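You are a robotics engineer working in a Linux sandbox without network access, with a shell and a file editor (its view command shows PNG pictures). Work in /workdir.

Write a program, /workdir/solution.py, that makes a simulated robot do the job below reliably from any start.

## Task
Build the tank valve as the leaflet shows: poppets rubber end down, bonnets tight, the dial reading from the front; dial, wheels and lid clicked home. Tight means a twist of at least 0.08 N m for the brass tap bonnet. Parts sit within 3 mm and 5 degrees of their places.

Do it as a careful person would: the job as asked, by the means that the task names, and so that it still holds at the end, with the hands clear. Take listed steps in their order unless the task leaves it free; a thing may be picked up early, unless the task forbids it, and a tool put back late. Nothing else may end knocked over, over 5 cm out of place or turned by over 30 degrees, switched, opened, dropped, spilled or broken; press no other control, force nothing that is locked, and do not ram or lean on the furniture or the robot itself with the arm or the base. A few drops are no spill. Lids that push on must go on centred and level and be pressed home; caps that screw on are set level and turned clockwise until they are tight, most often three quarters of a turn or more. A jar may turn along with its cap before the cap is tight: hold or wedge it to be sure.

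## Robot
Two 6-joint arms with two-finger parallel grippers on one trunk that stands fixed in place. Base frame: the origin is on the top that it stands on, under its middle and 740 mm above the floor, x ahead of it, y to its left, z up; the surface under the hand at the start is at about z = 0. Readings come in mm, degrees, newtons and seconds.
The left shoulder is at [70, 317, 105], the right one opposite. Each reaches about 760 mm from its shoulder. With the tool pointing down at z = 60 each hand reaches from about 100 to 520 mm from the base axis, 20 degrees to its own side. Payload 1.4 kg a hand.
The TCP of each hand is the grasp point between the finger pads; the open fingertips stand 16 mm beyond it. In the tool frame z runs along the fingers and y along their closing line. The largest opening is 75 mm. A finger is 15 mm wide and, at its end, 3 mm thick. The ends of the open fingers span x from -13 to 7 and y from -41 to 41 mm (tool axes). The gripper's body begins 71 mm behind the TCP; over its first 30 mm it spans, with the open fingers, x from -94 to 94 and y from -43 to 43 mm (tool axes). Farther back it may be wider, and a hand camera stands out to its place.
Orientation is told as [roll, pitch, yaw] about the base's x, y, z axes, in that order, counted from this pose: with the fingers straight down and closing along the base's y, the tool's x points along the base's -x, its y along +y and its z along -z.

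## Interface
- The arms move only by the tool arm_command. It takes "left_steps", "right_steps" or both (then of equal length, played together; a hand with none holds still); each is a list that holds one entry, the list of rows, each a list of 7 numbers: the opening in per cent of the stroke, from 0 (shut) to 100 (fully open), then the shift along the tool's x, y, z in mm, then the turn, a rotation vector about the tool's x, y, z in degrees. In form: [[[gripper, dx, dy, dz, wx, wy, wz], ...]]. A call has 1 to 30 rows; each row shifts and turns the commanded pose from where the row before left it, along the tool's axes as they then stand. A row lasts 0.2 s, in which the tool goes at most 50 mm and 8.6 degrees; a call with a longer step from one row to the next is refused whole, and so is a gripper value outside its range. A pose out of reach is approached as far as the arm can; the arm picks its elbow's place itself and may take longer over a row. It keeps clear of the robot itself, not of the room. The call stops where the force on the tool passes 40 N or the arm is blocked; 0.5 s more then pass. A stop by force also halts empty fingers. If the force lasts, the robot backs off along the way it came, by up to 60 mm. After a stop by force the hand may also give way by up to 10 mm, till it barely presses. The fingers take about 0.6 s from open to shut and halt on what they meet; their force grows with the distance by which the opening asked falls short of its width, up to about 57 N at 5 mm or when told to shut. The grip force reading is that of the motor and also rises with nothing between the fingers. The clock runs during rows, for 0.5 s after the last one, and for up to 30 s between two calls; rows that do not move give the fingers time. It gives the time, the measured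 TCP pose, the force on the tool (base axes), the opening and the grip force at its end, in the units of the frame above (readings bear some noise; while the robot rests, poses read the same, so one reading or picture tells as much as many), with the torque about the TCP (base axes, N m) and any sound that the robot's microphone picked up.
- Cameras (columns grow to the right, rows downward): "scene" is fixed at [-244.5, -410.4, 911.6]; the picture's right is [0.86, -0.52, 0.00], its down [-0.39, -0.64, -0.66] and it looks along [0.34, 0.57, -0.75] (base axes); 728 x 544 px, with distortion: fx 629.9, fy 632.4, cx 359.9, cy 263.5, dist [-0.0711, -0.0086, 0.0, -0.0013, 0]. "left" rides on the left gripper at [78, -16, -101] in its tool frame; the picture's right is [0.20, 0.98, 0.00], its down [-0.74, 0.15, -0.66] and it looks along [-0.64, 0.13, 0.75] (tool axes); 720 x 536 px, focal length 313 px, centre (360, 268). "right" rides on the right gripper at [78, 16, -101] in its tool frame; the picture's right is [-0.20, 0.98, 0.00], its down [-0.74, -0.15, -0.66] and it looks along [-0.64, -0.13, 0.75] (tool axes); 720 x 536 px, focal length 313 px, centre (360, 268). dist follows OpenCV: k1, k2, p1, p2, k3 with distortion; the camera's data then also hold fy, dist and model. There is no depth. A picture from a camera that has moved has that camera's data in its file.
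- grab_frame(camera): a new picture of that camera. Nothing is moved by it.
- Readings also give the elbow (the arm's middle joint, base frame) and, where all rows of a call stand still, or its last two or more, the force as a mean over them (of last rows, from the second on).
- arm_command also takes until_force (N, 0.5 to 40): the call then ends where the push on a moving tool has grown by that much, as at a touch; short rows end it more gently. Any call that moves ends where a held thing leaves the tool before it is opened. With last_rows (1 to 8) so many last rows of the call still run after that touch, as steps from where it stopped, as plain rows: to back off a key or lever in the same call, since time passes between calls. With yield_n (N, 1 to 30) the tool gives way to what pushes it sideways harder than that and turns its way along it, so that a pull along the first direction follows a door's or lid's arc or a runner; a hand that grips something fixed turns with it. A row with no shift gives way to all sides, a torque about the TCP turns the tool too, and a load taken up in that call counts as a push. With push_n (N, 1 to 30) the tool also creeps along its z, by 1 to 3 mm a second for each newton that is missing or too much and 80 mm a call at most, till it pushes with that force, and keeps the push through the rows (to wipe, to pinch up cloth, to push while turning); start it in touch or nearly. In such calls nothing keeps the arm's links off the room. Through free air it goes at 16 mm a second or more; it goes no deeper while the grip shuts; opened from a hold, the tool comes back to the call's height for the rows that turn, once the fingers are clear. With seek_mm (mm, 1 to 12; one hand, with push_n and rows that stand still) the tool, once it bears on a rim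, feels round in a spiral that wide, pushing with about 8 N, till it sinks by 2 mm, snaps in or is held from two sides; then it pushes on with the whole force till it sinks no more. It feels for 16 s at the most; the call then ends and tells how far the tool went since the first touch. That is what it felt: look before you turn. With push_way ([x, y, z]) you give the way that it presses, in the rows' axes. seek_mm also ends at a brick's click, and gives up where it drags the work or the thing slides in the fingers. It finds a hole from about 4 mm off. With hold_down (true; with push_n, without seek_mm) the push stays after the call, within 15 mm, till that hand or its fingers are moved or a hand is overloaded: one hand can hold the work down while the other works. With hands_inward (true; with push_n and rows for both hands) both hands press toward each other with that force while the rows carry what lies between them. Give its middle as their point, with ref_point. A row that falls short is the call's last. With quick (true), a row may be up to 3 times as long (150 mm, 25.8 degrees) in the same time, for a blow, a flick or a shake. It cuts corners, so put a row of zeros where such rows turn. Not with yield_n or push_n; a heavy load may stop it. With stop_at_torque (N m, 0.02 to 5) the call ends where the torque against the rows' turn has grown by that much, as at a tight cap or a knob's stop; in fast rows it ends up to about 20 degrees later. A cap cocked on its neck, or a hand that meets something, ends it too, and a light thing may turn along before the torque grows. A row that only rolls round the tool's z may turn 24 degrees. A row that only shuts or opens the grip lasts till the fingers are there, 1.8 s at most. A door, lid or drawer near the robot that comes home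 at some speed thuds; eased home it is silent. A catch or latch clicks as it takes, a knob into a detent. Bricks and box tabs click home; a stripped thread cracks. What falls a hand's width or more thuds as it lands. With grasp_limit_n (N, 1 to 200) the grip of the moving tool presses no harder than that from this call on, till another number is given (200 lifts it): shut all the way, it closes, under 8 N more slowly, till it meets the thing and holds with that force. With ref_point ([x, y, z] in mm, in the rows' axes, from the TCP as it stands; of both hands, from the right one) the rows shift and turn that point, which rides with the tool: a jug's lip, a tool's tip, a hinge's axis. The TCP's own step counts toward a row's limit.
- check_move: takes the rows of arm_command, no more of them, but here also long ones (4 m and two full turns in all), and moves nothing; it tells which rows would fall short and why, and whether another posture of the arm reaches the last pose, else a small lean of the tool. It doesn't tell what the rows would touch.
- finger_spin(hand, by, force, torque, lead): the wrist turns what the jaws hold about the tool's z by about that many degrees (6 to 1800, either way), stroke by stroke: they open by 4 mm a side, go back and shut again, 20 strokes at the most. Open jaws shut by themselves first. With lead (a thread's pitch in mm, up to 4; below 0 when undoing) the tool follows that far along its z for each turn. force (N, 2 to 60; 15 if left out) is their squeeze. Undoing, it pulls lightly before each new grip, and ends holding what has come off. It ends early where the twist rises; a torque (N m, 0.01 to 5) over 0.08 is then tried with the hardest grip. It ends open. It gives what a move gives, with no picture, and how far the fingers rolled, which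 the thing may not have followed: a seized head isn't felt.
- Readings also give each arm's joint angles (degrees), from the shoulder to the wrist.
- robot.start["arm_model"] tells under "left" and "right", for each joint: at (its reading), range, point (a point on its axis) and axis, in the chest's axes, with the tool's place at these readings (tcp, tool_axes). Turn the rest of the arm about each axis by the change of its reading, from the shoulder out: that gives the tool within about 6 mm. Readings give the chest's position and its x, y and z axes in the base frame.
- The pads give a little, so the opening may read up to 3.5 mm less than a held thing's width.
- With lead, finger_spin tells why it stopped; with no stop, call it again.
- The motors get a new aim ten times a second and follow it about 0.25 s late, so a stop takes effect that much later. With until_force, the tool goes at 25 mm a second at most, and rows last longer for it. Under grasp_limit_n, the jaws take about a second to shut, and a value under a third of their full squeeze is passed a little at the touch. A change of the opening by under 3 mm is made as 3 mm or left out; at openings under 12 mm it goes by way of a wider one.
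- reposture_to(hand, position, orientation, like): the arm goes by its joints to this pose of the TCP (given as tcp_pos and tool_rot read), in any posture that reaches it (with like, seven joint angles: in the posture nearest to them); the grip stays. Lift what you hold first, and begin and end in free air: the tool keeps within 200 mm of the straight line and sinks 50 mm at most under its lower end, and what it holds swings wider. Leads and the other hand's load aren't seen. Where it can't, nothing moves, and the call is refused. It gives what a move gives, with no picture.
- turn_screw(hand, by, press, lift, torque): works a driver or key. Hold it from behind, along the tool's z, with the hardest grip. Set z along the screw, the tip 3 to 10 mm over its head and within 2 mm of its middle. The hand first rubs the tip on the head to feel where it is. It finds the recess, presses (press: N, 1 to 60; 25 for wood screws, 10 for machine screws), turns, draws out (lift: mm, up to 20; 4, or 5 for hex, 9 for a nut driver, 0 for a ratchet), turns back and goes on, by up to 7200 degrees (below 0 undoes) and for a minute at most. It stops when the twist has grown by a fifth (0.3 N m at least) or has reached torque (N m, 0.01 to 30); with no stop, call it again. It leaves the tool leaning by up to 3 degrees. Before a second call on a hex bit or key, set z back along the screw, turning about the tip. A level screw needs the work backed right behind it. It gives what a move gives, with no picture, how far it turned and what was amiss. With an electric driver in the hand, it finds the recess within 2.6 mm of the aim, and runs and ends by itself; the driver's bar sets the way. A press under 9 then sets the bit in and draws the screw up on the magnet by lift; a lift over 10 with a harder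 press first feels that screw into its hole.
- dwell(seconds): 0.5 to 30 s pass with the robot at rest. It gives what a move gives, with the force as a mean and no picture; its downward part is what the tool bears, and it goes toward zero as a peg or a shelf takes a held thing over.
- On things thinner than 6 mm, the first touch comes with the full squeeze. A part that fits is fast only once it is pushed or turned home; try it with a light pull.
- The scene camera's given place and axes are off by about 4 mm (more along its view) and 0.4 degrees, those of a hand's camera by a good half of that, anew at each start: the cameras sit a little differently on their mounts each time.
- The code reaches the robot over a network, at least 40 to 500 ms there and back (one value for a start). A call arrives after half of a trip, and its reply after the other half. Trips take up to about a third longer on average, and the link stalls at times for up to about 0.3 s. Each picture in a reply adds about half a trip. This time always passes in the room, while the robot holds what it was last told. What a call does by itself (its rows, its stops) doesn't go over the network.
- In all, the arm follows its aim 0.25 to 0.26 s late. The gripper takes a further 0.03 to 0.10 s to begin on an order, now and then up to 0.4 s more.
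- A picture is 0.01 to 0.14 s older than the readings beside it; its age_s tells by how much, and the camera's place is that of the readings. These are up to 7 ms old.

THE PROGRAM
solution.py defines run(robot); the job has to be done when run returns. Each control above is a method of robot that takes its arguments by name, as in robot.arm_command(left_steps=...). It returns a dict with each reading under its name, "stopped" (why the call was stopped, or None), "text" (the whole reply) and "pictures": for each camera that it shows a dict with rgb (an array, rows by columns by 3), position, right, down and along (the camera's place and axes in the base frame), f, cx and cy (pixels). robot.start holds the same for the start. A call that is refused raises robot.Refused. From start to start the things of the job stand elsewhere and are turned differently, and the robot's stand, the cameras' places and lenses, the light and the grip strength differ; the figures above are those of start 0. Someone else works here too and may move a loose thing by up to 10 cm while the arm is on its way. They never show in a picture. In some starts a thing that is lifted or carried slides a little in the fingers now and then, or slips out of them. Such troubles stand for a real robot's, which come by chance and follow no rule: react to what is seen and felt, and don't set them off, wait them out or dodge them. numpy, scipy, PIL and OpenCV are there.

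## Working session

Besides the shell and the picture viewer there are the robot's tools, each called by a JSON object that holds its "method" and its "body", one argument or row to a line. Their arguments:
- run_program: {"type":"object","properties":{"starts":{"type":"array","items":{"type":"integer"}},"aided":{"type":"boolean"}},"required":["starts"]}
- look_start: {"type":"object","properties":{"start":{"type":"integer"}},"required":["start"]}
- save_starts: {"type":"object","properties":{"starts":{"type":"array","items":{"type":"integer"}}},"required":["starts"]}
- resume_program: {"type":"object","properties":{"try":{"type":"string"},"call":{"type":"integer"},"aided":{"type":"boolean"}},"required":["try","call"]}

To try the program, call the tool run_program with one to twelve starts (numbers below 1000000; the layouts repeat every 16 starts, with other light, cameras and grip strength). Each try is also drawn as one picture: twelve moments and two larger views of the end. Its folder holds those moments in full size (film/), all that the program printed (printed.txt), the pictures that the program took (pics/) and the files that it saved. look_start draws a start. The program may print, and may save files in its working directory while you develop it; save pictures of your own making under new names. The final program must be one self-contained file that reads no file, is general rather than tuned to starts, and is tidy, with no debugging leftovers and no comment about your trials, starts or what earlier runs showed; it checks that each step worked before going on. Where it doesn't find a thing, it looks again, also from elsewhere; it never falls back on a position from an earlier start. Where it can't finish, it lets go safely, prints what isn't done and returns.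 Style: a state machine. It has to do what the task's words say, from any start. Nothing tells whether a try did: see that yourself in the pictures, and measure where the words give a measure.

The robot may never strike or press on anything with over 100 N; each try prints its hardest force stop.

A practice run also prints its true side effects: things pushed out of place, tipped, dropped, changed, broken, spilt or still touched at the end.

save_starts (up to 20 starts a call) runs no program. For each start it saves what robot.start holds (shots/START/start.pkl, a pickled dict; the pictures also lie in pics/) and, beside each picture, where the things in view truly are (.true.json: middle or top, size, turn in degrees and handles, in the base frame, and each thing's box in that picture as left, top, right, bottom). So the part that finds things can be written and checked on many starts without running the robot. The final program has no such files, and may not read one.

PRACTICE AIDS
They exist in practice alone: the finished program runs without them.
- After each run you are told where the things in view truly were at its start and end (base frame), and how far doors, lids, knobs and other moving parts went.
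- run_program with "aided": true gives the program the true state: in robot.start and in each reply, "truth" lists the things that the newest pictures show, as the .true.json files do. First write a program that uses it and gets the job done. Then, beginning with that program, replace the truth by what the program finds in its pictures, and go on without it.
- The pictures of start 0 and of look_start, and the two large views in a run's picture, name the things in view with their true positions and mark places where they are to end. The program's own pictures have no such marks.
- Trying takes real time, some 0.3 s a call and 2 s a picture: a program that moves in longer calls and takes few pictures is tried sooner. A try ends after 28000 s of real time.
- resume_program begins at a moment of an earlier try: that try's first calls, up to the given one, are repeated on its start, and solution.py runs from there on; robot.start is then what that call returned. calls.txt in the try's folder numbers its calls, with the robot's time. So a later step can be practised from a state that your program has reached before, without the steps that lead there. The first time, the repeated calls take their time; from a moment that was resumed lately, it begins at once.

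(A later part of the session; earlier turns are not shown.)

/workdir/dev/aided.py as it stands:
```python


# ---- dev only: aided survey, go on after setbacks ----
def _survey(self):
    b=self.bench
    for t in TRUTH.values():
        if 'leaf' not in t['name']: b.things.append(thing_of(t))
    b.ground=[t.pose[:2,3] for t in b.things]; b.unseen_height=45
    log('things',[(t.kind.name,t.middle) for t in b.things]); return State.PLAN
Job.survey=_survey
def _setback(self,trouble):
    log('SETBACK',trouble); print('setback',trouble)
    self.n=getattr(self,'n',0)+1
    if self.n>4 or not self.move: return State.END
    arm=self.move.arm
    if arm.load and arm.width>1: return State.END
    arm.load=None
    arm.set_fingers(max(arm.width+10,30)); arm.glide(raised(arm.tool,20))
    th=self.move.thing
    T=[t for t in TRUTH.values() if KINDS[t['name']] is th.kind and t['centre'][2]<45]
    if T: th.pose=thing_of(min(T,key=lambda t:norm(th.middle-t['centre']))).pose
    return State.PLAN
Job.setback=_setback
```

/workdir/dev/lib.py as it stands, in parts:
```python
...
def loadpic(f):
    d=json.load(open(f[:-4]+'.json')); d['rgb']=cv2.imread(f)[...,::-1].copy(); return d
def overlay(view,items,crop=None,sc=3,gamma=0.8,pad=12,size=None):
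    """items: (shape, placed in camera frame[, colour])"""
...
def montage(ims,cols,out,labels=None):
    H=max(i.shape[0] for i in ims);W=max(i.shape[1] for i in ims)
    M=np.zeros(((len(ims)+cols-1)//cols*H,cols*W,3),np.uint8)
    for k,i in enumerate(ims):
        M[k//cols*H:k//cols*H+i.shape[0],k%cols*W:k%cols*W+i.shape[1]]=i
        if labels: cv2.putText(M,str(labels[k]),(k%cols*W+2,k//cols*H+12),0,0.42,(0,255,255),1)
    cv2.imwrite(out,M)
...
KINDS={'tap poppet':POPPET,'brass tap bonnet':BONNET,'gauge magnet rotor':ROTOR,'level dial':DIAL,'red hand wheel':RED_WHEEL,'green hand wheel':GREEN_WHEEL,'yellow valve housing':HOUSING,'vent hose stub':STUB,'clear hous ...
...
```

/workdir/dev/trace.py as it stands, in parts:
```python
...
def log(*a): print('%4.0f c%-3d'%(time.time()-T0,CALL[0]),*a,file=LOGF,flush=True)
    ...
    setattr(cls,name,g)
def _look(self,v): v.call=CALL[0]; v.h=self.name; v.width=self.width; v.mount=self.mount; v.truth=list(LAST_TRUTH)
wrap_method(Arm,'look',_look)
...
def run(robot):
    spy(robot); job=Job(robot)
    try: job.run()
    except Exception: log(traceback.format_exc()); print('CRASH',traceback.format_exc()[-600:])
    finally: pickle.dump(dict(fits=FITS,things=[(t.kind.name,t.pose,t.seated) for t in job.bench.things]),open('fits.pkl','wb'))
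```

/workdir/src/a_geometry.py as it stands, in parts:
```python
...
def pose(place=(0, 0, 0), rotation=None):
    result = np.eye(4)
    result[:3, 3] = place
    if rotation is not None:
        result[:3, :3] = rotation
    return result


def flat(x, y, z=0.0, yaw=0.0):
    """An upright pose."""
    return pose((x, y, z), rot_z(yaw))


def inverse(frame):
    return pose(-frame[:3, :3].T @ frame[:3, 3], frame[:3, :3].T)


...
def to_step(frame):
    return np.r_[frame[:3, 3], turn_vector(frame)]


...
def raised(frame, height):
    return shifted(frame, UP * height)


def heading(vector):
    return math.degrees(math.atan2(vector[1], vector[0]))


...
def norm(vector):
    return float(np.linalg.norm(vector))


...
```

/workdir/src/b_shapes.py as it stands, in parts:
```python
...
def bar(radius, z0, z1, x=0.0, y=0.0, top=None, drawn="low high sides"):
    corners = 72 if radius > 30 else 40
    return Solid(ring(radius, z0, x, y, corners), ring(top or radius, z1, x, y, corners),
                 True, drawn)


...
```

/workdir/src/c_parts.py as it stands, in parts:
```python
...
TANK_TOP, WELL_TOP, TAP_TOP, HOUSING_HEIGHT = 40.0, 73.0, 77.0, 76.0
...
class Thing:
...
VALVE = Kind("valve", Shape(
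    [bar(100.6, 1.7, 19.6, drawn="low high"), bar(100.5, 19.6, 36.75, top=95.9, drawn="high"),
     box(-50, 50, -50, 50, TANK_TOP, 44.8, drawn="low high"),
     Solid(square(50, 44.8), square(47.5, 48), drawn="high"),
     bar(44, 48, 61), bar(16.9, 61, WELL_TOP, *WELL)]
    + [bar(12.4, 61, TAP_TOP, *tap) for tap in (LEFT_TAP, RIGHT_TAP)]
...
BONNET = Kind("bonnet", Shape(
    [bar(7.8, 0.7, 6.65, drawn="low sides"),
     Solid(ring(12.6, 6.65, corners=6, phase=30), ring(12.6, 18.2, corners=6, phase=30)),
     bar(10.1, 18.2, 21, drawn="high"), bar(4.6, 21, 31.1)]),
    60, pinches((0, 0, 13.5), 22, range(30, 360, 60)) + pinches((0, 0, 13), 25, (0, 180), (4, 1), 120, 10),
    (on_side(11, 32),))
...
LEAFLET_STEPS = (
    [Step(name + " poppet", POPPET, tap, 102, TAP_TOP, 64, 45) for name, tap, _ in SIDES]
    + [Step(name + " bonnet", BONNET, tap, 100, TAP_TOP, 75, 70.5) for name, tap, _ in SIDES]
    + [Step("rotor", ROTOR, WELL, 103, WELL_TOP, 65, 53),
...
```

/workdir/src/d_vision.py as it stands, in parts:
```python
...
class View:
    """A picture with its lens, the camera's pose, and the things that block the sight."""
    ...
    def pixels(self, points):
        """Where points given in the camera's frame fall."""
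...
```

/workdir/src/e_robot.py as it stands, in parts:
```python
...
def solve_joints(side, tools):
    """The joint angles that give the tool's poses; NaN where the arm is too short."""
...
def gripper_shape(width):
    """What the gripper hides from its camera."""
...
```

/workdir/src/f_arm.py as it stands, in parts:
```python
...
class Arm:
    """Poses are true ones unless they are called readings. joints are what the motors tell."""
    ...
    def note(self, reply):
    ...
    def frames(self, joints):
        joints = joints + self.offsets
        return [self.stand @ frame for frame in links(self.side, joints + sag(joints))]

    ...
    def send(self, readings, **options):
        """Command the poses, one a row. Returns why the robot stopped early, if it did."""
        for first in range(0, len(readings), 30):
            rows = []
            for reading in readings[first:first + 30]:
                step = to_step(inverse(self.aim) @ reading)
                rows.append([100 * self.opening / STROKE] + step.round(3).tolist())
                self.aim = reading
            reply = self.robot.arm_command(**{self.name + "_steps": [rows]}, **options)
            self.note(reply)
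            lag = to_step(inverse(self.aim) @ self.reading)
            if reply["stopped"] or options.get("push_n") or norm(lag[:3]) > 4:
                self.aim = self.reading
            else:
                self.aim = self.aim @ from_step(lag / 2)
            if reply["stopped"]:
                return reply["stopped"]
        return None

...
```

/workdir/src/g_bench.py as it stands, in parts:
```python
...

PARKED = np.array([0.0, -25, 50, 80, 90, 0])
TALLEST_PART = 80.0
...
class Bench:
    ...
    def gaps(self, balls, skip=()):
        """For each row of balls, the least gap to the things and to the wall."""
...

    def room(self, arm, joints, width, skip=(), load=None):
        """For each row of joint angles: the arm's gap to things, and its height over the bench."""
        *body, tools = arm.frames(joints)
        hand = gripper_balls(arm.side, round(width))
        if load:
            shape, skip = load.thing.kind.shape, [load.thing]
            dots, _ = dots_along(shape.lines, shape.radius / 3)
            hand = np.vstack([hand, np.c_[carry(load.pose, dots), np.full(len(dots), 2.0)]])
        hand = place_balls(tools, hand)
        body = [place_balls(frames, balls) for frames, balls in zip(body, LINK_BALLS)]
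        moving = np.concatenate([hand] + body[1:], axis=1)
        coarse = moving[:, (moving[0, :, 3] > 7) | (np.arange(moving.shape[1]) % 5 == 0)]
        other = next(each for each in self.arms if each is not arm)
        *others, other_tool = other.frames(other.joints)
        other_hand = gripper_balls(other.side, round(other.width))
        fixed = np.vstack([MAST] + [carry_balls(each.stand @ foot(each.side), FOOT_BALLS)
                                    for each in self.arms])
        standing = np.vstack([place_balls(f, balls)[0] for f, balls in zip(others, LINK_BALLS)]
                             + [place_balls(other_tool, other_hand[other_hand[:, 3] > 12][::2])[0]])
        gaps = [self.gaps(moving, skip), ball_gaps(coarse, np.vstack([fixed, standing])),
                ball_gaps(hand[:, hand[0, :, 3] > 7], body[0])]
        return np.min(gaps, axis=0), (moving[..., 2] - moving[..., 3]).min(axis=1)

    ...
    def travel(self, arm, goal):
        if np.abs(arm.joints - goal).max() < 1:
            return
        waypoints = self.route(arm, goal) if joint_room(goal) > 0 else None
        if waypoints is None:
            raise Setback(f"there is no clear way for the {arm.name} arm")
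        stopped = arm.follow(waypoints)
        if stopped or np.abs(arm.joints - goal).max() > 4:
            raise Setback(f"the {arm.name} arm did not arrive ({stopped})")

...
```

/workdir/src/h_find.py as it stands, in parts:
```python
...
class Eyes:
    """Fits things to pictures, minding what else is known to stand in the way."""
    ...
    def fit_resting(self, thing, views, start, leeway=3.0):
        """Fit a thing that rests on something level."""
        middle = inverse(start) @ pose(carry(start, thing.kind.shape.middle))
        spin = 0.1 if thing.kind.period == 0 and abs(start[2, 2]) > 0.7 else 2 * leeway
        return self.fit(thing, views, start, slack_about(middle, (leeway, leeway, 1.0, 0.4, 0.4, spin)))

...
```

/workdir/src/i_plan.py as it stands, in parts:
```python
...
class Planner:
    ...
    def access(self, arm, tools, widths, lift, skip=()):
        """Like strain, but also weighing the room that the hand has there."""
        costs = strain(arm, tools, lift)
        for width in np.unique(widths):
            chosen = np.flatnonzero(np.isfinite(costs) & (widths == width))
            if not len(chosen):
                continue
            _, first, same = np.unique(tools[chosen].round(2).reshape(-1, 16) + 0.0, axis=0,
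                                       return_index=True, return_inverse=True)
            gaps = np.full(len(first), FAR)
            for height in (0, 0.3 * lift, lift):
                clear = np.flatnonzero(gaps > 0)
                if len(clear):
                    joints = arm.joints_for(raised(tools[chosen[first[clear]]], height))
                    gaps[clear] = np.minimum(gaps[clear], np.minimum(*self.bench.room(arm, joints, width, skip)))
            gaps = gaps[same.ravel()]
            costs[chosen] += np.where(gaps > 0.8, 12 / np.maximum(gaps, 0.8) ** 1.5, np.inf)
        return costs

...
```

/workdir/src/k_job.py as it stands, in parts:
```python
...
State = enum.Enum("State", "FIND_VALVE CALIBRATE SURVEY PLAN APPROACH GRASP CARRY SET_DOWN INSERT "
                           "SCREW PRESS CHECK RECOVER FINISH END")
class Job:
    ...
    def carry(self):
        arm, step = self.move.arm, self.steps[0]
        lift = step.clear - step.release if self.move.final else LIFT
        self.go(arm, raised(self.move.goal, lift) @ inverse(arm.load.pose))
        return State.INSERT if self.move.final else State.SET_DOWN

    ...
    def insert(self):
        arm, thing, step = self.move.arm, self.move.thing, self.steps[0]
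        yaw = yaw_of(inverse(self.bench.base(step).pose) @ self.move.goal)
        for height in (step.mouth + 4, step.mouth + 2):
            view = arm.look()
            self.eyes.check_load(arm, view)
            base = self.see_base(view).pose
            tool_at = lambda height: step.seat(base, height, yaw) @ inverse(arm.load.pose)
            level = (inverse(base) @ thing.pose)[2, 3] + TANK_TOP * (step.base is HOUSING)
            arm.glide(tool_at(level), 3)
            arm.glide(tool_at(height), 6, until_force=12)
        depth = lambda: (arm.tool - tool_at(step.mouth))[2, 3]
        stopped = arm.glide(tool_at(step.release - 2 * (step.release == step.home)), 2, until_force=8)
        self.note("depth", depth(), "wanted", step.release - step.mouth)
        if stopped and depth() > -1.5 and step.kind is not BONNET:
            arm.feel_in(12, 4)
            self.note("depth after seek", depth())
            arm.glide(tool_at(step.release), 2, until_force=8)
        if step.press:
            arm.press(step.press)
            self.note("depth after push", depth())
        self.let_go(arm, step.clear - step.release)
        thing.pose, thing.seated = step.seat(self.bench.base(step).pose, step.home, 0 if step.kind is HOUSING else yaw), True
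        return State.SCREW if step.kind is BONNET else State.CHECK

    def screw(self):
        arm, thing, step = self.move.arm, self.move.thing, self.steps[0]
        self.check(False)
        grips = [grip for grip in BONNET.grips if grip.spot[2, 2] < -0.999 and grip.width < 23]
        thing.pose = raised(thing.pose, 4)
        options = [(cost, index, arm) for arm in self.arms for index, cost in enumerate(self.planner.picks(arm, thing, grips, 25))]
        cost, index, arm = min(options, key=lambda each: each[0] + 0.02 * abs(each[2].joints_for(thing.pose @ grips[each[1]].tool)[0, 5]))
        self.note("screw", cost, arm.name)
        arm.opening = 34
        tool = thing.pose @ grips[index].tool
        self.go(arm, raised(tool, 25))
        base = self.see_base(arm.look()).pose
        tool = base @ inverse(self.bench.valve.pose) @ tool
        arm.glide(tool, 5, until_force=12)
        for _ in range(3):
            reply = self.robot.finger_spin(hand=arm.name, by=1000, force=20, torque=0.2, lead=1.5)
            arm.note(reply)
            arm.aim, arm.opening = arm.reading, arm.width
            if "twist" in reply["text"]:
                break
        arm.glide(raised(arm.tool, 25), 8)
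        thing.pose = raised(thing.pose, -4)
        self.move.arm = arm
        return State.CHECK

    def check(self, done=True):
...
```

```bash
cd /workdir && cat runs/011_start9/log.txt | cut -c1-250; echo; ls runs/011_start4; wc runs/011_start4/log.txt; tail -n +20 runs/011_start4/log.txt | cut -c1-330
```

```text
   0 c0   FIND_VALVE
   2 c2         arm l 13  t4 tcp [239.5, 298.5, 486.9] F [0.1, -0.2, -0.6] w 74.9
   4 c4         arm r 13  t8 tcp [238.3, -301.4, 486.5] F [-0.6, 0.6, 0.1] w 74.9
  10 c5   CALIBRATE
  12 c6         arm l 14  t18 tcp [311.1, 49.4, 179.3] F [0.5, -0.6, 0.9] w 74.9
  15 c8         arm l 12  t22 tcp [236.4, 82.8, 170.4] F [2.2, -0.1, 0.8] w 74.9
  18 c10        arm l 25  t29 tcp [257.6, 101.3, 173.0] F [-0.2, 0.7, -0.4] w 74.9
  20 c12        arm l 9  t33 tcp [215.9, 42.3, 175.5] F [-0.1, 0.9, -0.9] w 74.9
  22 c14        arm l 19  t38 tcp [274.2, -14.8, 144.3] F [0.6, -1.0, 0.8] w 74.9
  25 c16        arm l 12  t43 tcp [339.2, 35.6, 166.9] F [-2.2, 0.8, -0.4] w 74.9
  26 c18        arm l 7  t46 tcp [287.8, 104.8, 186.8] F [0.5, 0.1, 0.8] w 74.9
  29 c20        arm l 16  t51 tcp [237.6, 301.0, 487.0] F [0.0, 0.1, -1.6] w 74.9
  29 c20  SETBACK the left arm did not arrive (None)

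calls.txt
film
film.png
fits.pkl
log.txt
pics
printed.txt
solution.py
  148  2207 11794 runs/011_start4/log.txt
  46 c34        arm r 30  t79 tcp [325.7, -151.8, 139.4] F [-0.4, -0.4, 0.1] w 74.9
  47 c35        arm r 1  t80 tcp [328.4, -151.4, 137.0] F [-0.3, -0.6, 0.1] w 74.9
  49 c37        arm r 19  t85 tcp [236.7, -299.1, 487.3] F [-0.4, 1.4, 0.6] w 74.9
  49 c37  things [('valve', array([315.7, -99.6,  39.4])), ('leaflet', array([ 675. , -228. ,  132.5])), ('drilled block', array([359., 126.,  11.])), ('poppet', array([352. , 145. ,  24.1])), ('poppet', array([366. , 108. ,  24.1])), ('rotor', array([416. ,  47. ,  10.5])), ('housing', array([ 429. , -302. ,   37.6])), ('hose s
  49 c37  PLAN
  50 c37  MOVE left poppet left cost 3.7 from [366.  108.   24.1] tilt 15/15 w 12 bite 4 final
  50 c37  APPROACH
  51 c38        arm r 4  t87 tcp [237.8, -301.4, 487.4] F [-0.2, 1.1, -0.3] w 74.9
  52 c39        arm l 19  t92 tcp [365.3, 114.2, 88.4] F [-0.8, 0.9, -1.1] w 34.1
  53 c40     refind poppet q0.79 85 at [365.8 106.8  24.2] tilt 0.0 yaw -69.0 TRUE [366.0, 108.0, 24.0] 0 -69.0
  53 c40  GRASP
  53 c41        arm l 2  t93 tcp [364.7, 113.3, 70.4] F [0.2, 0.2, 0.9] w 34.1
  54 c42        arm l 6 {'until_force': 12} t95 tcp [363.9, 111.6, 44.5] F [0.2, -0.4, 0.0] w 34.1
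  55 c43     two poppet q0.78 187 at [365.9 106.8  24.2] tilt 0.2 yaw -69.0 TRUE [366.0, 108.0, 24.0] 0 -69.0
  55 c44        arm l 3 {'grasp_limit_n': 20} t98 tcp [363.7, 111.4, 43.6] F [0.3, 0.2, -0.2] w 10.9
  56 c45        arm l 5  t100 tcp [363.7, 112.9, 87.1] F [0.4, -0.9, -0.6] w 10.9
  57 c46     load poppet q0.86 86 at [365.6 107.5  67.3] tilt 0.7 yaw -69.0 TRUE [365.0, 108.0, 68.0] 1 -70.0
  57 c46        in hand [ 0.   0.1 -0.1  0.1  0.8  0. ] lag [ 0.7 -0.2  0.6  0.1  0.  -0. ]
  57 c46  CARRY
  58 c47        arm r 4  t101 tcp [238.3, -300.6, 486.1] F [0.7, 0.9, -0.6] w 74.9
  59 c48        arm l 11  t104 tcp [327.2, -69.1, 139.3] F [-0.9, 1.5, -1.3] w 10.9
  59 c48  INSERT
  60 c49     load poppet q0.86 86 at [331.2 -73.8 117.9] tilt 0.4 yaw -15.2 TRUE [331.0, -73.0, 118.0] 1 -16.0
  60 c49        in hand [-0.   0.1 -0.2  0.2  0.9  0. ] lag [-1.1  0.4 -0.6  0.2 -0.   0. ]
  60 c49     base valve q0.90 1051 at [ 315.  -100.    39.5] tilt 0.1 yaw 0.0
  60 c49        base off [-0.7 -0.5  0.2  0.1  0.1  0. ]
  61 c50        arm l 1  t105 tcp [326.0, -68.4, 138.3] F [0.4, -1.2, 1.3] w 10.9
  61 c51        arm l 4 {'until_force': 12} t106 tcp [323.0, -67.1, 116.9] F [0.0, 1.9, -0.5] w 10.9
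  62 c52     load poppet q0.82 86 at [327.1 -71.1  95.6] tilt 1.0 yaw -15.0 TRUE [327.0, -70.0, 96.0] 1 -15.0
  62 c52        in hand [-0.   0.1 -0.3  0.3  1.4 -0. ] lag [ 1.2 -0.3 -0.4 -0.1  0.2  0. ]
  62 c52     base valve q0.89 1128 at [ 314.5 -100.3   39.6] tilt 0.1 yaw -0.1
  62 c52        base off [-1.2 -0.7  0.3  0.1 -0.  -0. ]
  63 c53        arm l 1  t107 tcp [323.3, -68.5, 115.9] F [1.3, -1.2, 0.1] w 10.9
  63 c54        arm l 1 {'until_force': 12} t108 tcp [323.8, -68.8, 115.7] F [0.5, -0.2, 0.9] w 10.9
  64 c55        arm l 8 {'until_force': 8} t110 tcp [325.1, -69.2, 100.9] F [0.3, -0.1, 0.2] w 10.9
  64 c55    NOTE depth -11.76 wanted -13.0
  65 c56        arm l 3  t112 tcp [325.5, -70.0, 101.0] F [-1.5, 0.4, -1.0] w 20.8
  65 c57        arm l 5  t113 tcp [326.2, -71.7, 138.8] F [-2.1, 1.7, -0.7] w 20.8
  65 c57  CHECK
  66 c58     base valve q0.88 1058 at [315.3 -99.8  39.3] tilt 0.1 yaw 0.0
  66 c58        base off [-0.3 -0.2 -0.   0.1  0.1  0.1]
  66 c58    NOTE check left poppet 0.0 [0. 0. 0. 0. 0. 0.]
  66 c58  PLAN
  66 c58  MOVE right poppet left cost 5.1 from [352.  145.   24.1] tilt 23/23 w 12 bite 4 final
  66 c58  APPROACH
  67 c59        arm r 4  t115 tcp [239.4, -300.2, 487.6] F [-0.3, -0.5, -0.5] w 74.9
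  68 c60        arm l 20  t120 tcp [350.4, 142.7, 88.4] F [-0.2, -0.2, 0.1] w 33.8
  69 c61     refind poppet q0.81 87 at [352.3 145.4  24.6] tilt 0.1 yaw -69.0 TRUE [352.0, 145.0, 24.0] 0 -69.0
  69 c61  GRASP
  69 c62        arm l 2  t121 tcp [350.6, 142.4, 68.3] F [-0.7, -0.2, -0.1] w 33.8
  70 c63        arm l 5 {'until_force': 12} t123 tcp [352.8, 142.8, 43.7] F [0.5, 0.7, 1.0] w 33.8
  70 c64     two poppet q0.79 179 at [352.9 146.3  23.4] tilt 0.2 yaw -69.0 TRUE [352.0, 145.0, 24.0] 0 -69.0
  71 c65        arm l 1  t124 tcp [352.0, 144.5, 40.5] F [0.3, -2.1, -0.2] w 33.8
  71 c66        arm l 3 {'grasp_limit_n': 20} t126 tcp [352.5, 144.4, 41.4] F [0.5, -0.8, 0.3] w 10.9
  72 c67        arm l 5  t128 tcp [352.0, 144.2, 85.0] F [-0.5, -0.4, -1.3] w 10.9
  73 c68     load poppet q0.88 86 at [352.  145.3  67.2] tilt 0.1 yaw -69.0 TRUE [352.0, 145.0, 67.0] 0 -69.0
  73 c68        in hand [ 0.7 -0.2 -1.4 -0.   0.2  0.1] lag [ 0.6  0.2  0.5 -0.   0.   0. ]
  73 c68  CARRY
  75 c69        arm l 20  t133 tcp [327.9, -121.7, 138.1] F [-0.6, 2.4, -1.6] w 10.9
  75 c69  INSERT
  76 c70     load poppet q0.86 87 at [ 331.8 -126.7  117.4] tilt 0.3 yaw 165.6 TRUE [332.0, -126.0, 117.0] 0 165.0
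  76 c70        in hand [ 0.7 -0.2 -1.5  0.   0.5  0.1] lag [-0.9  0.8 -0.4 -0.2 -0.  -0.2]
  76 c70     base valve q0.83 803 at [ 314.3 -100.5   39.7] tilt 0.1 yaw -0.1
  76 c70        base off [-1.3 -0.9  0.3  0.1  0.1 -0.1]
  77 c71        arm l 1  t134 tcp [324.1, -121.7, 137.5] F [1.4, -1.4, 0.5] w 10.9
  77 c72        arm l 4 {'until_force': 12} t135 tcp [324.0, -121.7, 113.2] F [0.8, -0.8, 1.5] w 10.9
  78 c73     load poppet q0.84 87 at [ 327.8 -126.1   92.6] tilt 0.8 yaw 165.1 TRUE [328.0, -125.0, 92.0] 0 165.0
  78 c73        in hand [ 0.7 -0.3 -1.6  0.1  1.   0.1] lag [ 1.1  0.2  1.1 -0.1  0.1 -0. ]
  78 c73     base valve q0.82 1010 at [ 314.6 -100.3   40. ] tilt 0.0 yaw -0.1
  78 c73        base off [-1.1 -0.7  0.7  0.   0.  -0. ]
  79 c74        arm l 1  t136 tcp [324.4, -122.7, 112.2] F [1.6, -1.4, -0.4] w 10.9
  79 c75        arm l 1 {'until_force': 12} t137 tcp [324.7, -123.6, 115.3] F [-2.1, 3.0, -1.4] w 10.9
  80 c76        arm l 8 {'until_force': 8} t140 tcp [325.2, -123.0, 99.0] F [0.0, -1.2, 0.4] w 10.9
  80 c76    NOTE depth -13.34 wanted -13.0
  80 c77        arm l 3  t141 tcp [326.2, -124.4, 99.9] F [-0.7, 0.8, -0.6] w 20.8
  81 c78        arm l 5  t142 tcp [325.7, -123.5, 137.9] F [-0.6, 1.9, -1.0] w 20.8
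  81 c78  CHECK
  82 c79     base valve q0.82 803 at [ 315.1 -100.    39.7] tilt 0.1 yaw -0.0
  82 c79        base off [-0.5 -0.4  0.4  0.1  0.1 -0. ]
  82 c79    NOTE check right poppet 0.0 [0. 0. 0. 0. 0. 0.]
  82 c79  PLAN
  82 c79  MOVE left bonnet left cost 1.9 from [162.   96.   15.9] tilt 15/15 w 22 bite 4.0 final
  82 c79  APPROACH
  83 c80        arm l 15  t147 tcp [160.7, 101.3, 71.5] F [0.2, 0.9, 0.3] w 43.7
  84 c81     refind bonnet q0.81 246 at [161.9  96.5  15.5] tilt 0.2 yaw -123.6 TRUE [162.0, 96.0, 16.0] 0 -123.0
  84 c81  GRASP
  84 c82        arm l 2  t148 tcp [160.1, 103.5, 51.8] F [0.5, -1.4, 0.0] w 43.7
  85 c83        arm l 6 {'until_force': 12} t150 tcp [161.2, 101.3, 26.9] F [0.5, -0.8, 1.4] w 43.7
  86 c84     two bonnet q0.75 551 at [161.4  96.   14.1] tilt 0.3 yaw -123.3 TRUE [162.0, 96.0, 16.0] 0 -123.0
  86 c85        arm l 1  t151 tcp [161.1, 101.0, 24.4] F [0.1, 1.1, 0.4] w 43.7
  87 c86        arm l 3 {'grasp_limit_n': 30.0} t153 tcp [160.8, 101.0, 24.3] F [0.1, 0.3, 0.5] w 21.6
  87 c87        arm l 5  t154 tcp [161.1, 101.3, 69.3] F [-0.8, -0.1, -0.5] w 21.6
  88 c88     load bonnet q0.81 202 at [161.4  95.8  59.1] tilt 0.5 yaw -123.5 TRUE [162.0, 96.0, 61.0] 0 -123.0
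  88 c88        in hand [-0.6 -0.3 -0.6 -0.4  0.7  0.1] lag [-0.1  0.1  0.   0.1 -0.   0.1]
  88 c88  CARRY
  90 c89        arm l 17  t159 tcp [324.2, -68.2, 126.8] F [-1.8, 2.3, -1.5] w 21.6
  90 c89  INSERT
  91 c90     load bonnet q0.81 203 at [328.2 -73.2 116.2] tilt 0.3 yaw -30.5 TRUE [326.0, -73.0, 118.0] 1 -31.0
  91 c90        in hand [-0.6 -0.3 -0.7 -0.5  1.   0.1] lag [ 0.1 -0.7 -0.1  0.3 -0.1  0.2]
  91 c90     base valve q0.89 1063 at [316.5 -99.   39.3] tilt 0.1 yaw 0.2
  91 c90        base off [ 0.8  0.6 -0.1  0.1  0.   0.2]
  92 c91        arm l 1  t160 tcp [325.5, -66.6, 126.2] F [-1.7, 1.7, -1.2] w 21.6
  93 c92        arm l 4 {'until_force': 12} t162 tcp [327.1, -67.4, 115.0] F [-2.3, 2.3, -1.1] w 21.6 stopped in row 4 (left hand): the force on the tool changed by as much as was asked
  93 c93     load bonnet q0.78 201 at [331.1 -72.1 104.6] tilt 0.2 yaw -29.7 TRUE [329.0, -72.0, 106.0] 1 -30.0
  93 c93        in hand [-0.5 -0.4 -0.8 -0.6  1.1  0.2] lag [0. 0. 0. 0. 0. 0.]
  94 c93     base valve q0.89 1091 at [316.5 -98.8  39.3] tilt 0.2 yaw 0.2
  94 c93        base off [ 0.9  0.7 -0.   0.2  0.   0.2]
  94 c94        arm l 1  t163 tcp [326.7, -67.6, 115.2] F [-0.6, 1.6, -1.3] w 21.6
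  95 c95        arm l 2 {'until_force': 12} t164 tcp [326.9, -68.0, 115.9] F [-0.1, 1.7, 0.2] w 21.6 stopped in row 2 (left hand): the force on the tool changed by as much as was asked
  96 c96        arm l 8 {'until_force': 8} t166 tcp [326.8, -68.2, 102.5] F [-2.8, 3.0, -2.5] w 21.6 stopped in row 8 (left hand): the force on the tool changed by as much as was asked
  96 c96    NOTE depth -0.87 wanted -2.0
  97 c97        arm l 3  t168 tcp [326.9, -67.2, 102.2] F [0.5, -1.6, 0.8] w 31.7
  97 c98        arm l 4  t169 tcp [327.0, -66.4, 127.8] F [-2.1, 1.7, -0.6] w 31.7
  97 c98  SCREW
  97 c98  CHECK
  98 c99     base valve q0.90 1008 at [316.4 -99.   39.3] tilt 0.2 yaw 0.1
  98 c99        base off [ 0.8  0.5 -0.   0.2  0.1  0.1]
  98 c99    NOTE check left bonnet 0.8 [-0.4  0.3  7.   0.8 -0.6  0.2]
  98 c99    NOTE screw inf left
  98 c99  SETBACK there is no clear way for the left arm
  99 c100       arm l 3  t171 tcp [326.9, -66.6, 127.4] F [0.7, -0.2, 0.2] w 41.6
  99 c101       arm l 2  t172 tcp [327.1, -66.9, 147.5] F [1.5, -1.8, 1.1] w 41.6
  99 c101 PLAN
  99 c101 MOVE left bonnet left cost 23.0 from [311.1 212.   11. ] tilt 38/52 w 25 bite 4 final
  99 c101 APPROACH
 100 c102       arm l 15  t176 tcp [307.9, 212.3, 66.0] F [-0.3, -0.6, 0.1] w 46.5
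 101 c103    refind bonnet q0.50 70 at [316.4 212.7  10.5] tilt 90.0 yaw 22.7 TRUE [311.0, 212.0, 11.0] 90 -179.0
 101 c103 PLAN
 102 c103 SETBACK no arm can bring the left bonnet to its place
```

```bash
cd /workdir && cat > dev/show.py <<'EOF'
"""show.py run_dir [calls or a-b ...] : overlay the logged fits on the pictures"""
from lib import *
d=sys.argv[1]; F=pickle.load(open(d+'/fits.pkl','rb'))['fits']
want=set(); size=int(os.environ.get('SZ',370)); R=os.environ.get('R')
for a in sys.argv[2:]:
    a=a.split('-'); want|=set(range(int(a[0]),int(a[-1])+1))
K={k.name:k for k in list(KINDS.values())+[VALVE]}; ims=[];labs=[]
for f in sorted(glob.glob(d+'/pics/*t.png')):
    c=int(os.path.basename(f).split('_')[0])
    if c not in want: continue
    v=View(loadpic(f)); fs=[x for x in F if x['call']==c]
    if fs: v.hand=[(gripper_shape(round(fs[0]['width'])),inverse(fs[0]['mount']),1.5)]
    items=[(K[x['kind']].shape,inverse(x['camera'])@x['pose'],(0,255,255) if x['tag']=='base' else (255,255,0)) for x in fs if not(os.environ.get('NOBASE') and x['tag']=='base')]
    main=[x for x in fs if x['tag']!='base']
    if main:
        p=carry(inverse(main[0]['camera'])@main[0]['pose'],K[main[0]['kind']].shape.middle); u=v.pixels(p); r=(float(R) if R else K[main[0]['kind']].shape.radius*1.1+22)*313/norm(p)
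    else: u=np.array([360,200.]); r=float(R)*2 if R else 130
    crop=np.r_[np.clip(u-r,0,(700,516)),np.clip(u+r,20,(720,536))].astype(int)
    if os.environ.get('RAW'): items=[]
    ims.append(overlay(v,items,crop,size=size,gamma=.7)[::-1,::-1]); labs.append(f'{c} '+' '.join(f"{x['tag']} {x['q']:.2f}" for x in fs))
montage(ims,min(len(ims),1500//size),'v/a.png',labs)
EOF
ls runs/011_start4/pics | tail -8; OMP_NUM_THREADS=1 python3 dev/show.py runs/011_start4 40 43 52 58 73 79 84 90 93 99 103
```

```text
112_left.json
112_left.png
115_left.json
115_left.png
122_left.json
122_left.png
126_left.json
126_left.png
```

View /workdir/v/a.png

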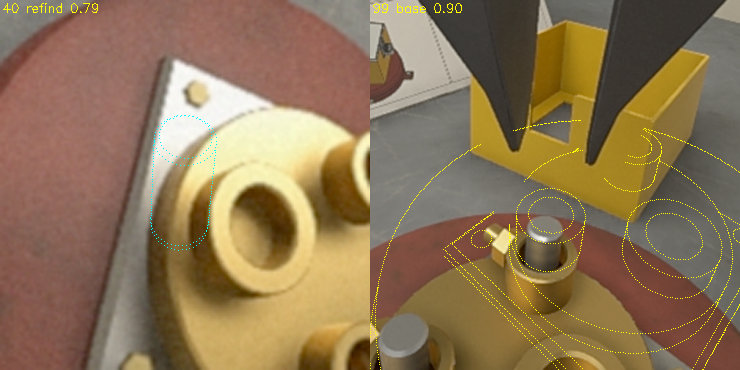

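```bash
cd /workdir && python3 - <<'EOF'
s=open('dev/show.py').read()
s=s.replace("""for f in sorted(glob.glob(d+'/pics/*t.png')):
    c=int(os.path.basename(f).split('_')[0])
    if c not in want: continue
""","""for c,f in picfiles(d).items():
    if c not in want: continue
""")
open('dev/show.py','w').write(s)
open('dev/lib.py','a').write('''def picfiles(d):
    calls=[int(l.split()[0]) for l in open(d+'/calls.txt') if 'grab_frame' in l]
    fs=sorted((f for f in glob.glob(d+'/pics/*.png') if not os.path.basename(f).startswith('000')),key=lambda f:int(os.path.basename(f).split('_')[0]))
    if len(calls)!=len(fs): print('pics',len(fs),'calls',len(calls))
    return dict(zip(calls,fs))
''')
EOF
OMP_NUM_THREADS=1 python3 dev/show.py runs/011_start4 40 43 52 58 73 79 84 90 93 99 103
```

```text
(no output)
```

View /workdir/v/a.png

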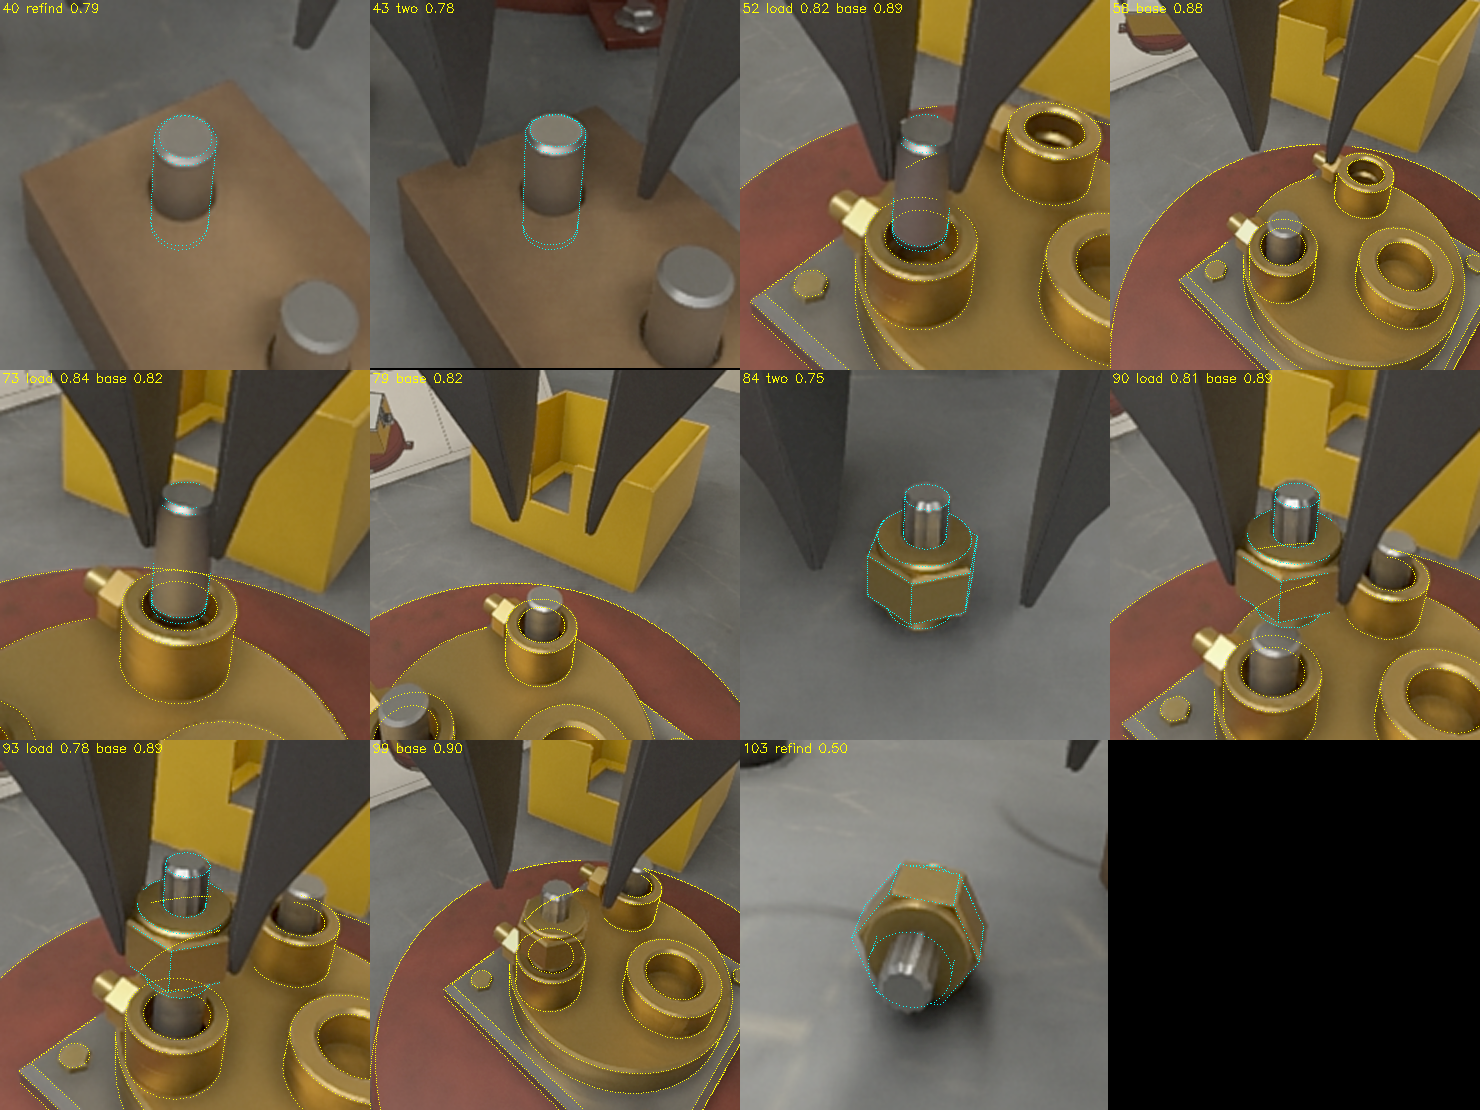

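```bash
cd /workdir && cat >> dev/lib.py <<'EOF'
def logged_view(d,call):
    x=[x for x in pickle.load(open(d+'/fits.pkl','rb'))['fits'] if x['call']==call][0]
    v=View(loadpic(picfiles(d)[call])); v.camera=x['camera']; v.hand=[(gripper_shape(round(x['width'])),inverse(x['mount']),1.5)]
    return v
class NoBench: things=[]
EOF
cat > dev/c4.py <<'EOF'
from lib import *
v=logged_view('runs/011_start4',103); E=Eyes(NoBench)
th=Thing(BONNET,flat(311,212,0,-179)@BONNET.tumbles[0])
f=E.fit_resting(th,[v],th.pose); print(f.quality,f.points,carry(f.pose,BONNET.shape.middle),heading(f.pose[:3,2]))
montage([overlay(v,[(BONNET.shape,inverse(v.camera)@p)],size=700,gamma=.7,pad=6)[::-1,::-1] for p in (th.pose,f.pose)],2,'v/a.png')
EOF
OMP_NUM_THREADS=1 python3 dev/c4.py
```

```text
0.8171819281642335 267 [311.21 211.84  10.37] -178.0671179674722
```

View /workdir/v/a.png

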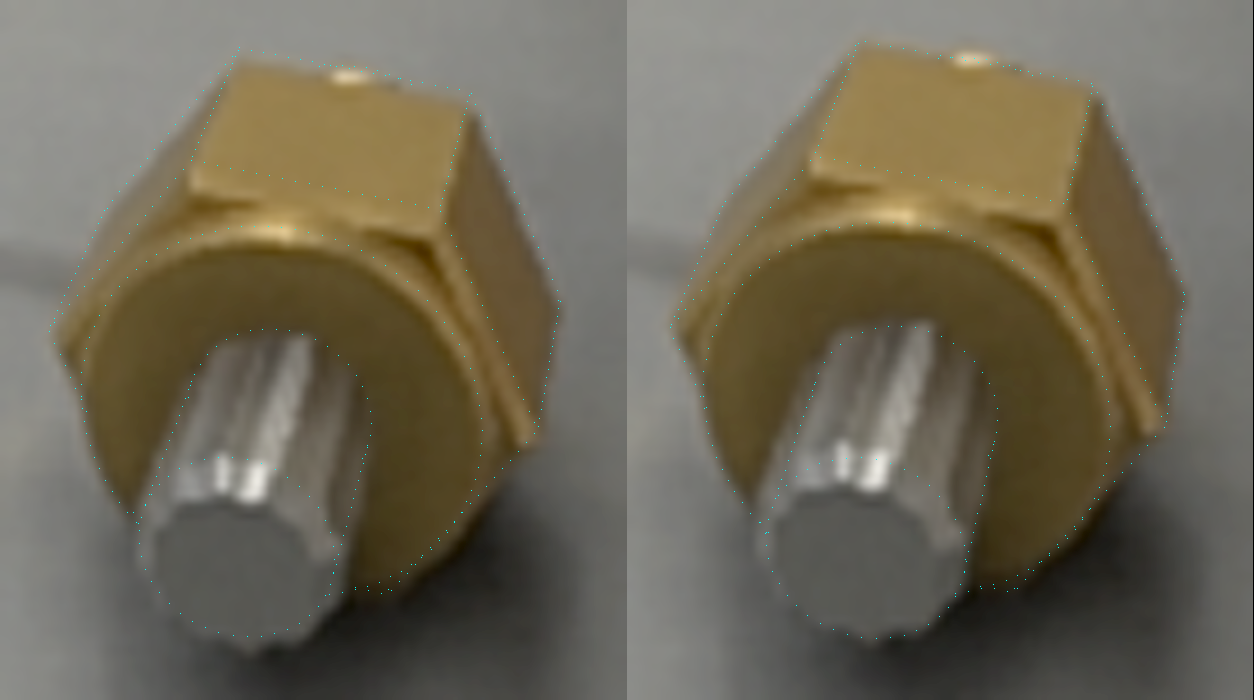

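```bash
cd /workdir && python3 - <<'EOF'
s=open('src/f_arm.py').read()
a=s.index("            lag = to_step(inverse(self.aim) @ self.reading)"); b=s.index("            if reply[\"stopped\"]:\n                return")
s=s[:a]+'''            if reply["stopped"] or options.get("push_n") or norm((self.aim - self.reading)[:3, 3]) > 12:
                self.aim = self.reading
'''+s[b:]
open('src/f_arm.py','w').write(s)
s=open('src/g_bench.py').read()
s=s.replace("PARKED = np.array([0.0, -25, 50, 80, 90, 0])","PARKED = np.array([0.0, -20, 58, 80, 90, 0])")
s=s.replace('''    def room(self, arm, joints, width, skip=(), load=None):
        """For each row of joint angles: the arm's gap to things, and its height over the bench."""''','''    def room(self, arm, joints, width, skip=(), load=None, alone=False):
        """For each row of joint angles: the arm's gap to things, and its height over the bench.

        alone: reckon with the other arm parked, wherever it is now.
        """''')
s=s.replace("other.frames(other.joints)","other.frames(PARKED if alone else other.joints)")
s=s.replace("if np.abs(arm.joints - goal).max() < 1:","if np.abs(arm.joints - goal).max() < 1.5:")
open('src/g_bench.py','w').write(s)
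s=open('src/i_plan.py').read()
s=s.replace("""                    gaps[clear] = np.minimum(gaps[clear], np.minimum(*self.bench.room(arm, joints, width, skip)))
""","""                    room = self.bench.room(arm, joints, width, skip, alone=True)
                    gaps[clear] = np.minimum(gaps[clear], np.minimum(*room))
""")
open('src/i_plan.py','w').write(s)
s=open('src/c_parts.py').read()
s=s.replace("POPPET, tap, 102, TAP_TOP, 64, 45)","POPPET, tap, 100, TAP_TOP, 62, 62)").replace("BONNET, tap, 100, TAP_TOP, 75, 70.5)","BONNET, tap, 110, 90, TAP_TOP, 70.5)")
s=s.replace("bar(4.6, 21, 31.1)]","bar(4.6, 21, 30.6, drawn=\"low sides\"), bar(4.6, 30.6, 31.7, top=3.8, drawn=\"high\")]")
open('src/c_parts.py','w').write(s)
s=open('src/k_job.py').read()
s=s.replace("if stopped and depth() > -1.5 and step.kind is not BONNET:","if stopped and depth() > -1.5:")
s=s.replace("step.release - 2 * (step.release == step.home)), 2,","step.release - 6 * (step.release == step.home or step.kind is BONNET)), 2,")
s=s.replace("raised(thing.pose, 4)","raised(thing.pose, 6)").replace("raised(thing.pose, -4)","raised(thing.pose, -6)")
s=s.replace("""        self.check(False)
""","""        self.check(False)
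        self.note("spin ahead")
""")
open('src/k_job.py','w').write(s)
s=open('dev/trace.py').read()
s=s.replace("def _look(self,v)","""LAGS=[]
_send=Arm.send
def send(self,readings,**o):
    before=self.joints; prev=solve_joints(self.side,([self.aim]+list(readings))[-2])[0]; r=_send(self,readings,**o); c=solve_joints(self.side,readings[-1])[0]
    LAGS.append(dict(h=self.name,before=before,prev=prev,cmd=c,q=self.joints,stopped=r,o=o,load=self.load and self.load.thing.kind.name,call=CALL[0],n=len(readings)))
    if not r: log('           lag mm',(self.reading-readings[-1])[:3,3],'joints',np.array2string(self.joints-c,precision=2),'moved',np.array2string(c-before,precision=2))
    return r
Arm.send=send
def _look(self,v)""")
s=s.replace("pickle.dump(dict(fits=FITS,","pickle.dump(dict(fits=FITS,lags=LAGS,")
open('dev/trace.py','w').write(s)
s=open('dev/aided.py').read()
s=s.replace("    th=self.move.thing\n","    th=self.move.thing\n    if th.seated: self.steps.pop(0); return State.PLAN\n")
open('dev/aided.py','w').write(s)
EOF
dev/build.sh dev/trace.py dev/aided.py
```

```text
1721 solution.py
```

{"method": "run_program", "body": {
  "starts": [9,4],
  "aided": true
}}

```text
start 9: the program ran to its end; ended at 184 s after 89 calls; force stops 0; side effects: none; picture: runs/012_start9/film.png
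truly, at the start (base frame, mm): tap poppet middle [371.0, 178.0, 24.0], turned -65.0 degrees; tap poppet middle [171.0, 82.0, 14.0], turned 175.0 degrees; gauge magnet rotor middle [318.0, 450.0, 10.0], turned 118.0 degrees; yellow valve housing middle [259.0, -244.0, 38.0], turned -160.0 degrees; vent hose stub middle [386.0, -262.0, 19.0], turned 85.0 degrees; vent hose stub middle [421.0, -388.0, 19.0], turned 95.0 degrees; brass tap bonnet middle [145.0, 234.0, 16.0], turned -63.0 degrees; red hand wheel middle [137.0, 1.0, 8.0], turned -103.0 degrees; brass tap bonnet middle [236.0, 252.0, 11.0], turned 120.0 degrees; green hand wheel middle [462.0, 39.0, 8.0], turned -87.0 degrees; level dial middle [331.0, 318.0, 8.0], turned -119.0 degrees; clear housing lid middle [532.0, 373.0, 14.0], turned 88.0 degrees; small drilled block middle [379.0, 160.0, 11.0], turned -65.0 degrees; tank valve leaflet middle [633.0, -27.0, 133.0], turned -98.0 degrees
truly, at the end (base frame, mm): tap poppet middle [329.0, -27.0, 76.0], turned -30.0 degrees; tap poppet middle [329.0, 27.0, 76.0], turned 151.0 degrees; gauge magnet rotor middle [318.0, 450.0, 10.0], turned 118.0 degrees; yellow valve housing middle [259.0, -244.0, 38.0], turned -160.0 degrees; vent hose stub middle [386.0, -262.0, 19.0], turned 85.0 degrees; vent hose stub middle [421.0, -388.0, 19.0], turned 95.0 degrees; brass tap bonnet middle [255.0, 301.0, 11.0], turned -177.0 degrees; red hand wheel middle [137.0, 1.0, 8.0], turned -103.0 degrees; brass tap bonnet middle [236.0, 252.0, 11.0], turned 120.0 degrees; green hand wheel middle [462.0, 39.0, 8.0], turned -87.0 degrees; level dial middle [331.0, 318.0, 8.0], turned -119.0 degrees; clear housing lid middle [532.0, 373.0, 14.0], turned 88.0 degrees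; small drilled block middle [379.0, 160.0, 11.0], turned -65.0 degrees
setback the left arm did not arrive (stopped in row 7 (left hand): the held thing left the tool; the commanded pose is now the measured one)

start 4: the program ran to its end; ended at 584 s after 190 calls; force stops 0; side effects: none; picture: runs/012_start4/film.png
truly, at the start (base frame, mm): tap poppet middle [352.0, 145.0, 24.0], turned -69.0 degrees; tap poppet middle [366.0, 108.0, 24.0], turned -69.0 degrees; gauge magnet rotor middle [416.0, 47.0, 10.0], turned -100.0 degrees; yellow valve housing middle [429.0, -302.0, 38.0], turned -80.0 degrees; vent hose stub middle [143.0, -159.0, 19.0], turned 24.0 degrees; vent hose stub middle [276.0, -590.0, 19.0], turned 37.0 degrees; brass tap bonnet middle [162.0, 96.0, 16.0], turned -123.0 degrees; red hand wheel middle [219.0, 57.0, 8.0], turned 32.0 degrees; brass tap bonnet middle [311.0, 212.0, 11.0], turned -179.0 degrees; green hand wheel middle [169.0, 227.0, 8.0], turned -150.0 degrees; level dial middle [410.0, 297.0, 8.0], turned -120.0 degrees; clear housing lid middle [593.0, 174.0, 14.0], turned -88.0 degrees; small drilled block middle [359.0, 126.0, 11.0], turned -69.0 degrees; tank valve leaflet middle [667.0, -224.0, 133.0], turned -90.0 degrees
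truly, at the end (base frame, mm): yellow valve housing middle [429.0, -302.0, 38.0], turned -80.0 degrees; vent hose stub middle [143.0, -159.0, 19.0], turned 24.0 degrees; vent hose stub middle [276.0, -590.0, 19.0], turned 37.0 degrees; brass tap bonnet middle [329.0, -73.0, 88.0], turned -173.0 degrees; red hand wheel middle [219.0, 57.0, 8.0], turned 32.0 degrees; brass tap bonnet middle [329.0, -127.0, 88.0], turned 180.0 degrees; green hand wheel middle [169.0, 227.0, 8.0], turned -150.0 degrees; level dial middle [293.0, -100.0, 82.0], turned -91.0 degrees; clear housing lid middle [593.0, 174.0, 14.0], turned -88.0 degrees
setback the left arm did not arrive (None)
setback the left arm did not arrive (None)
CRASH ing of the above exception, another exception occurred:

Traceback (most recent call last):
  File "solution.py", line 1695, in run
    try: job.run()
         ~~~~~~~^^
  File "solution.py", line 1422, in run
    state = self.setback(trouble)
  File "solution.py", line 1715, in _setback
    arm.set_fingers(max(arm.width+10,30)); arm.glide(raised(arm.tool,20))
                                           ~~~~~~~~~^^^^^^^^^^^^^^^^^^^^^
  File "solution.py", line 916, in glide
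    raise Setback(f"the {self.name} arm cannot reach that pose")
<run_path>.Setback: the right arm cannot reach that pose
```

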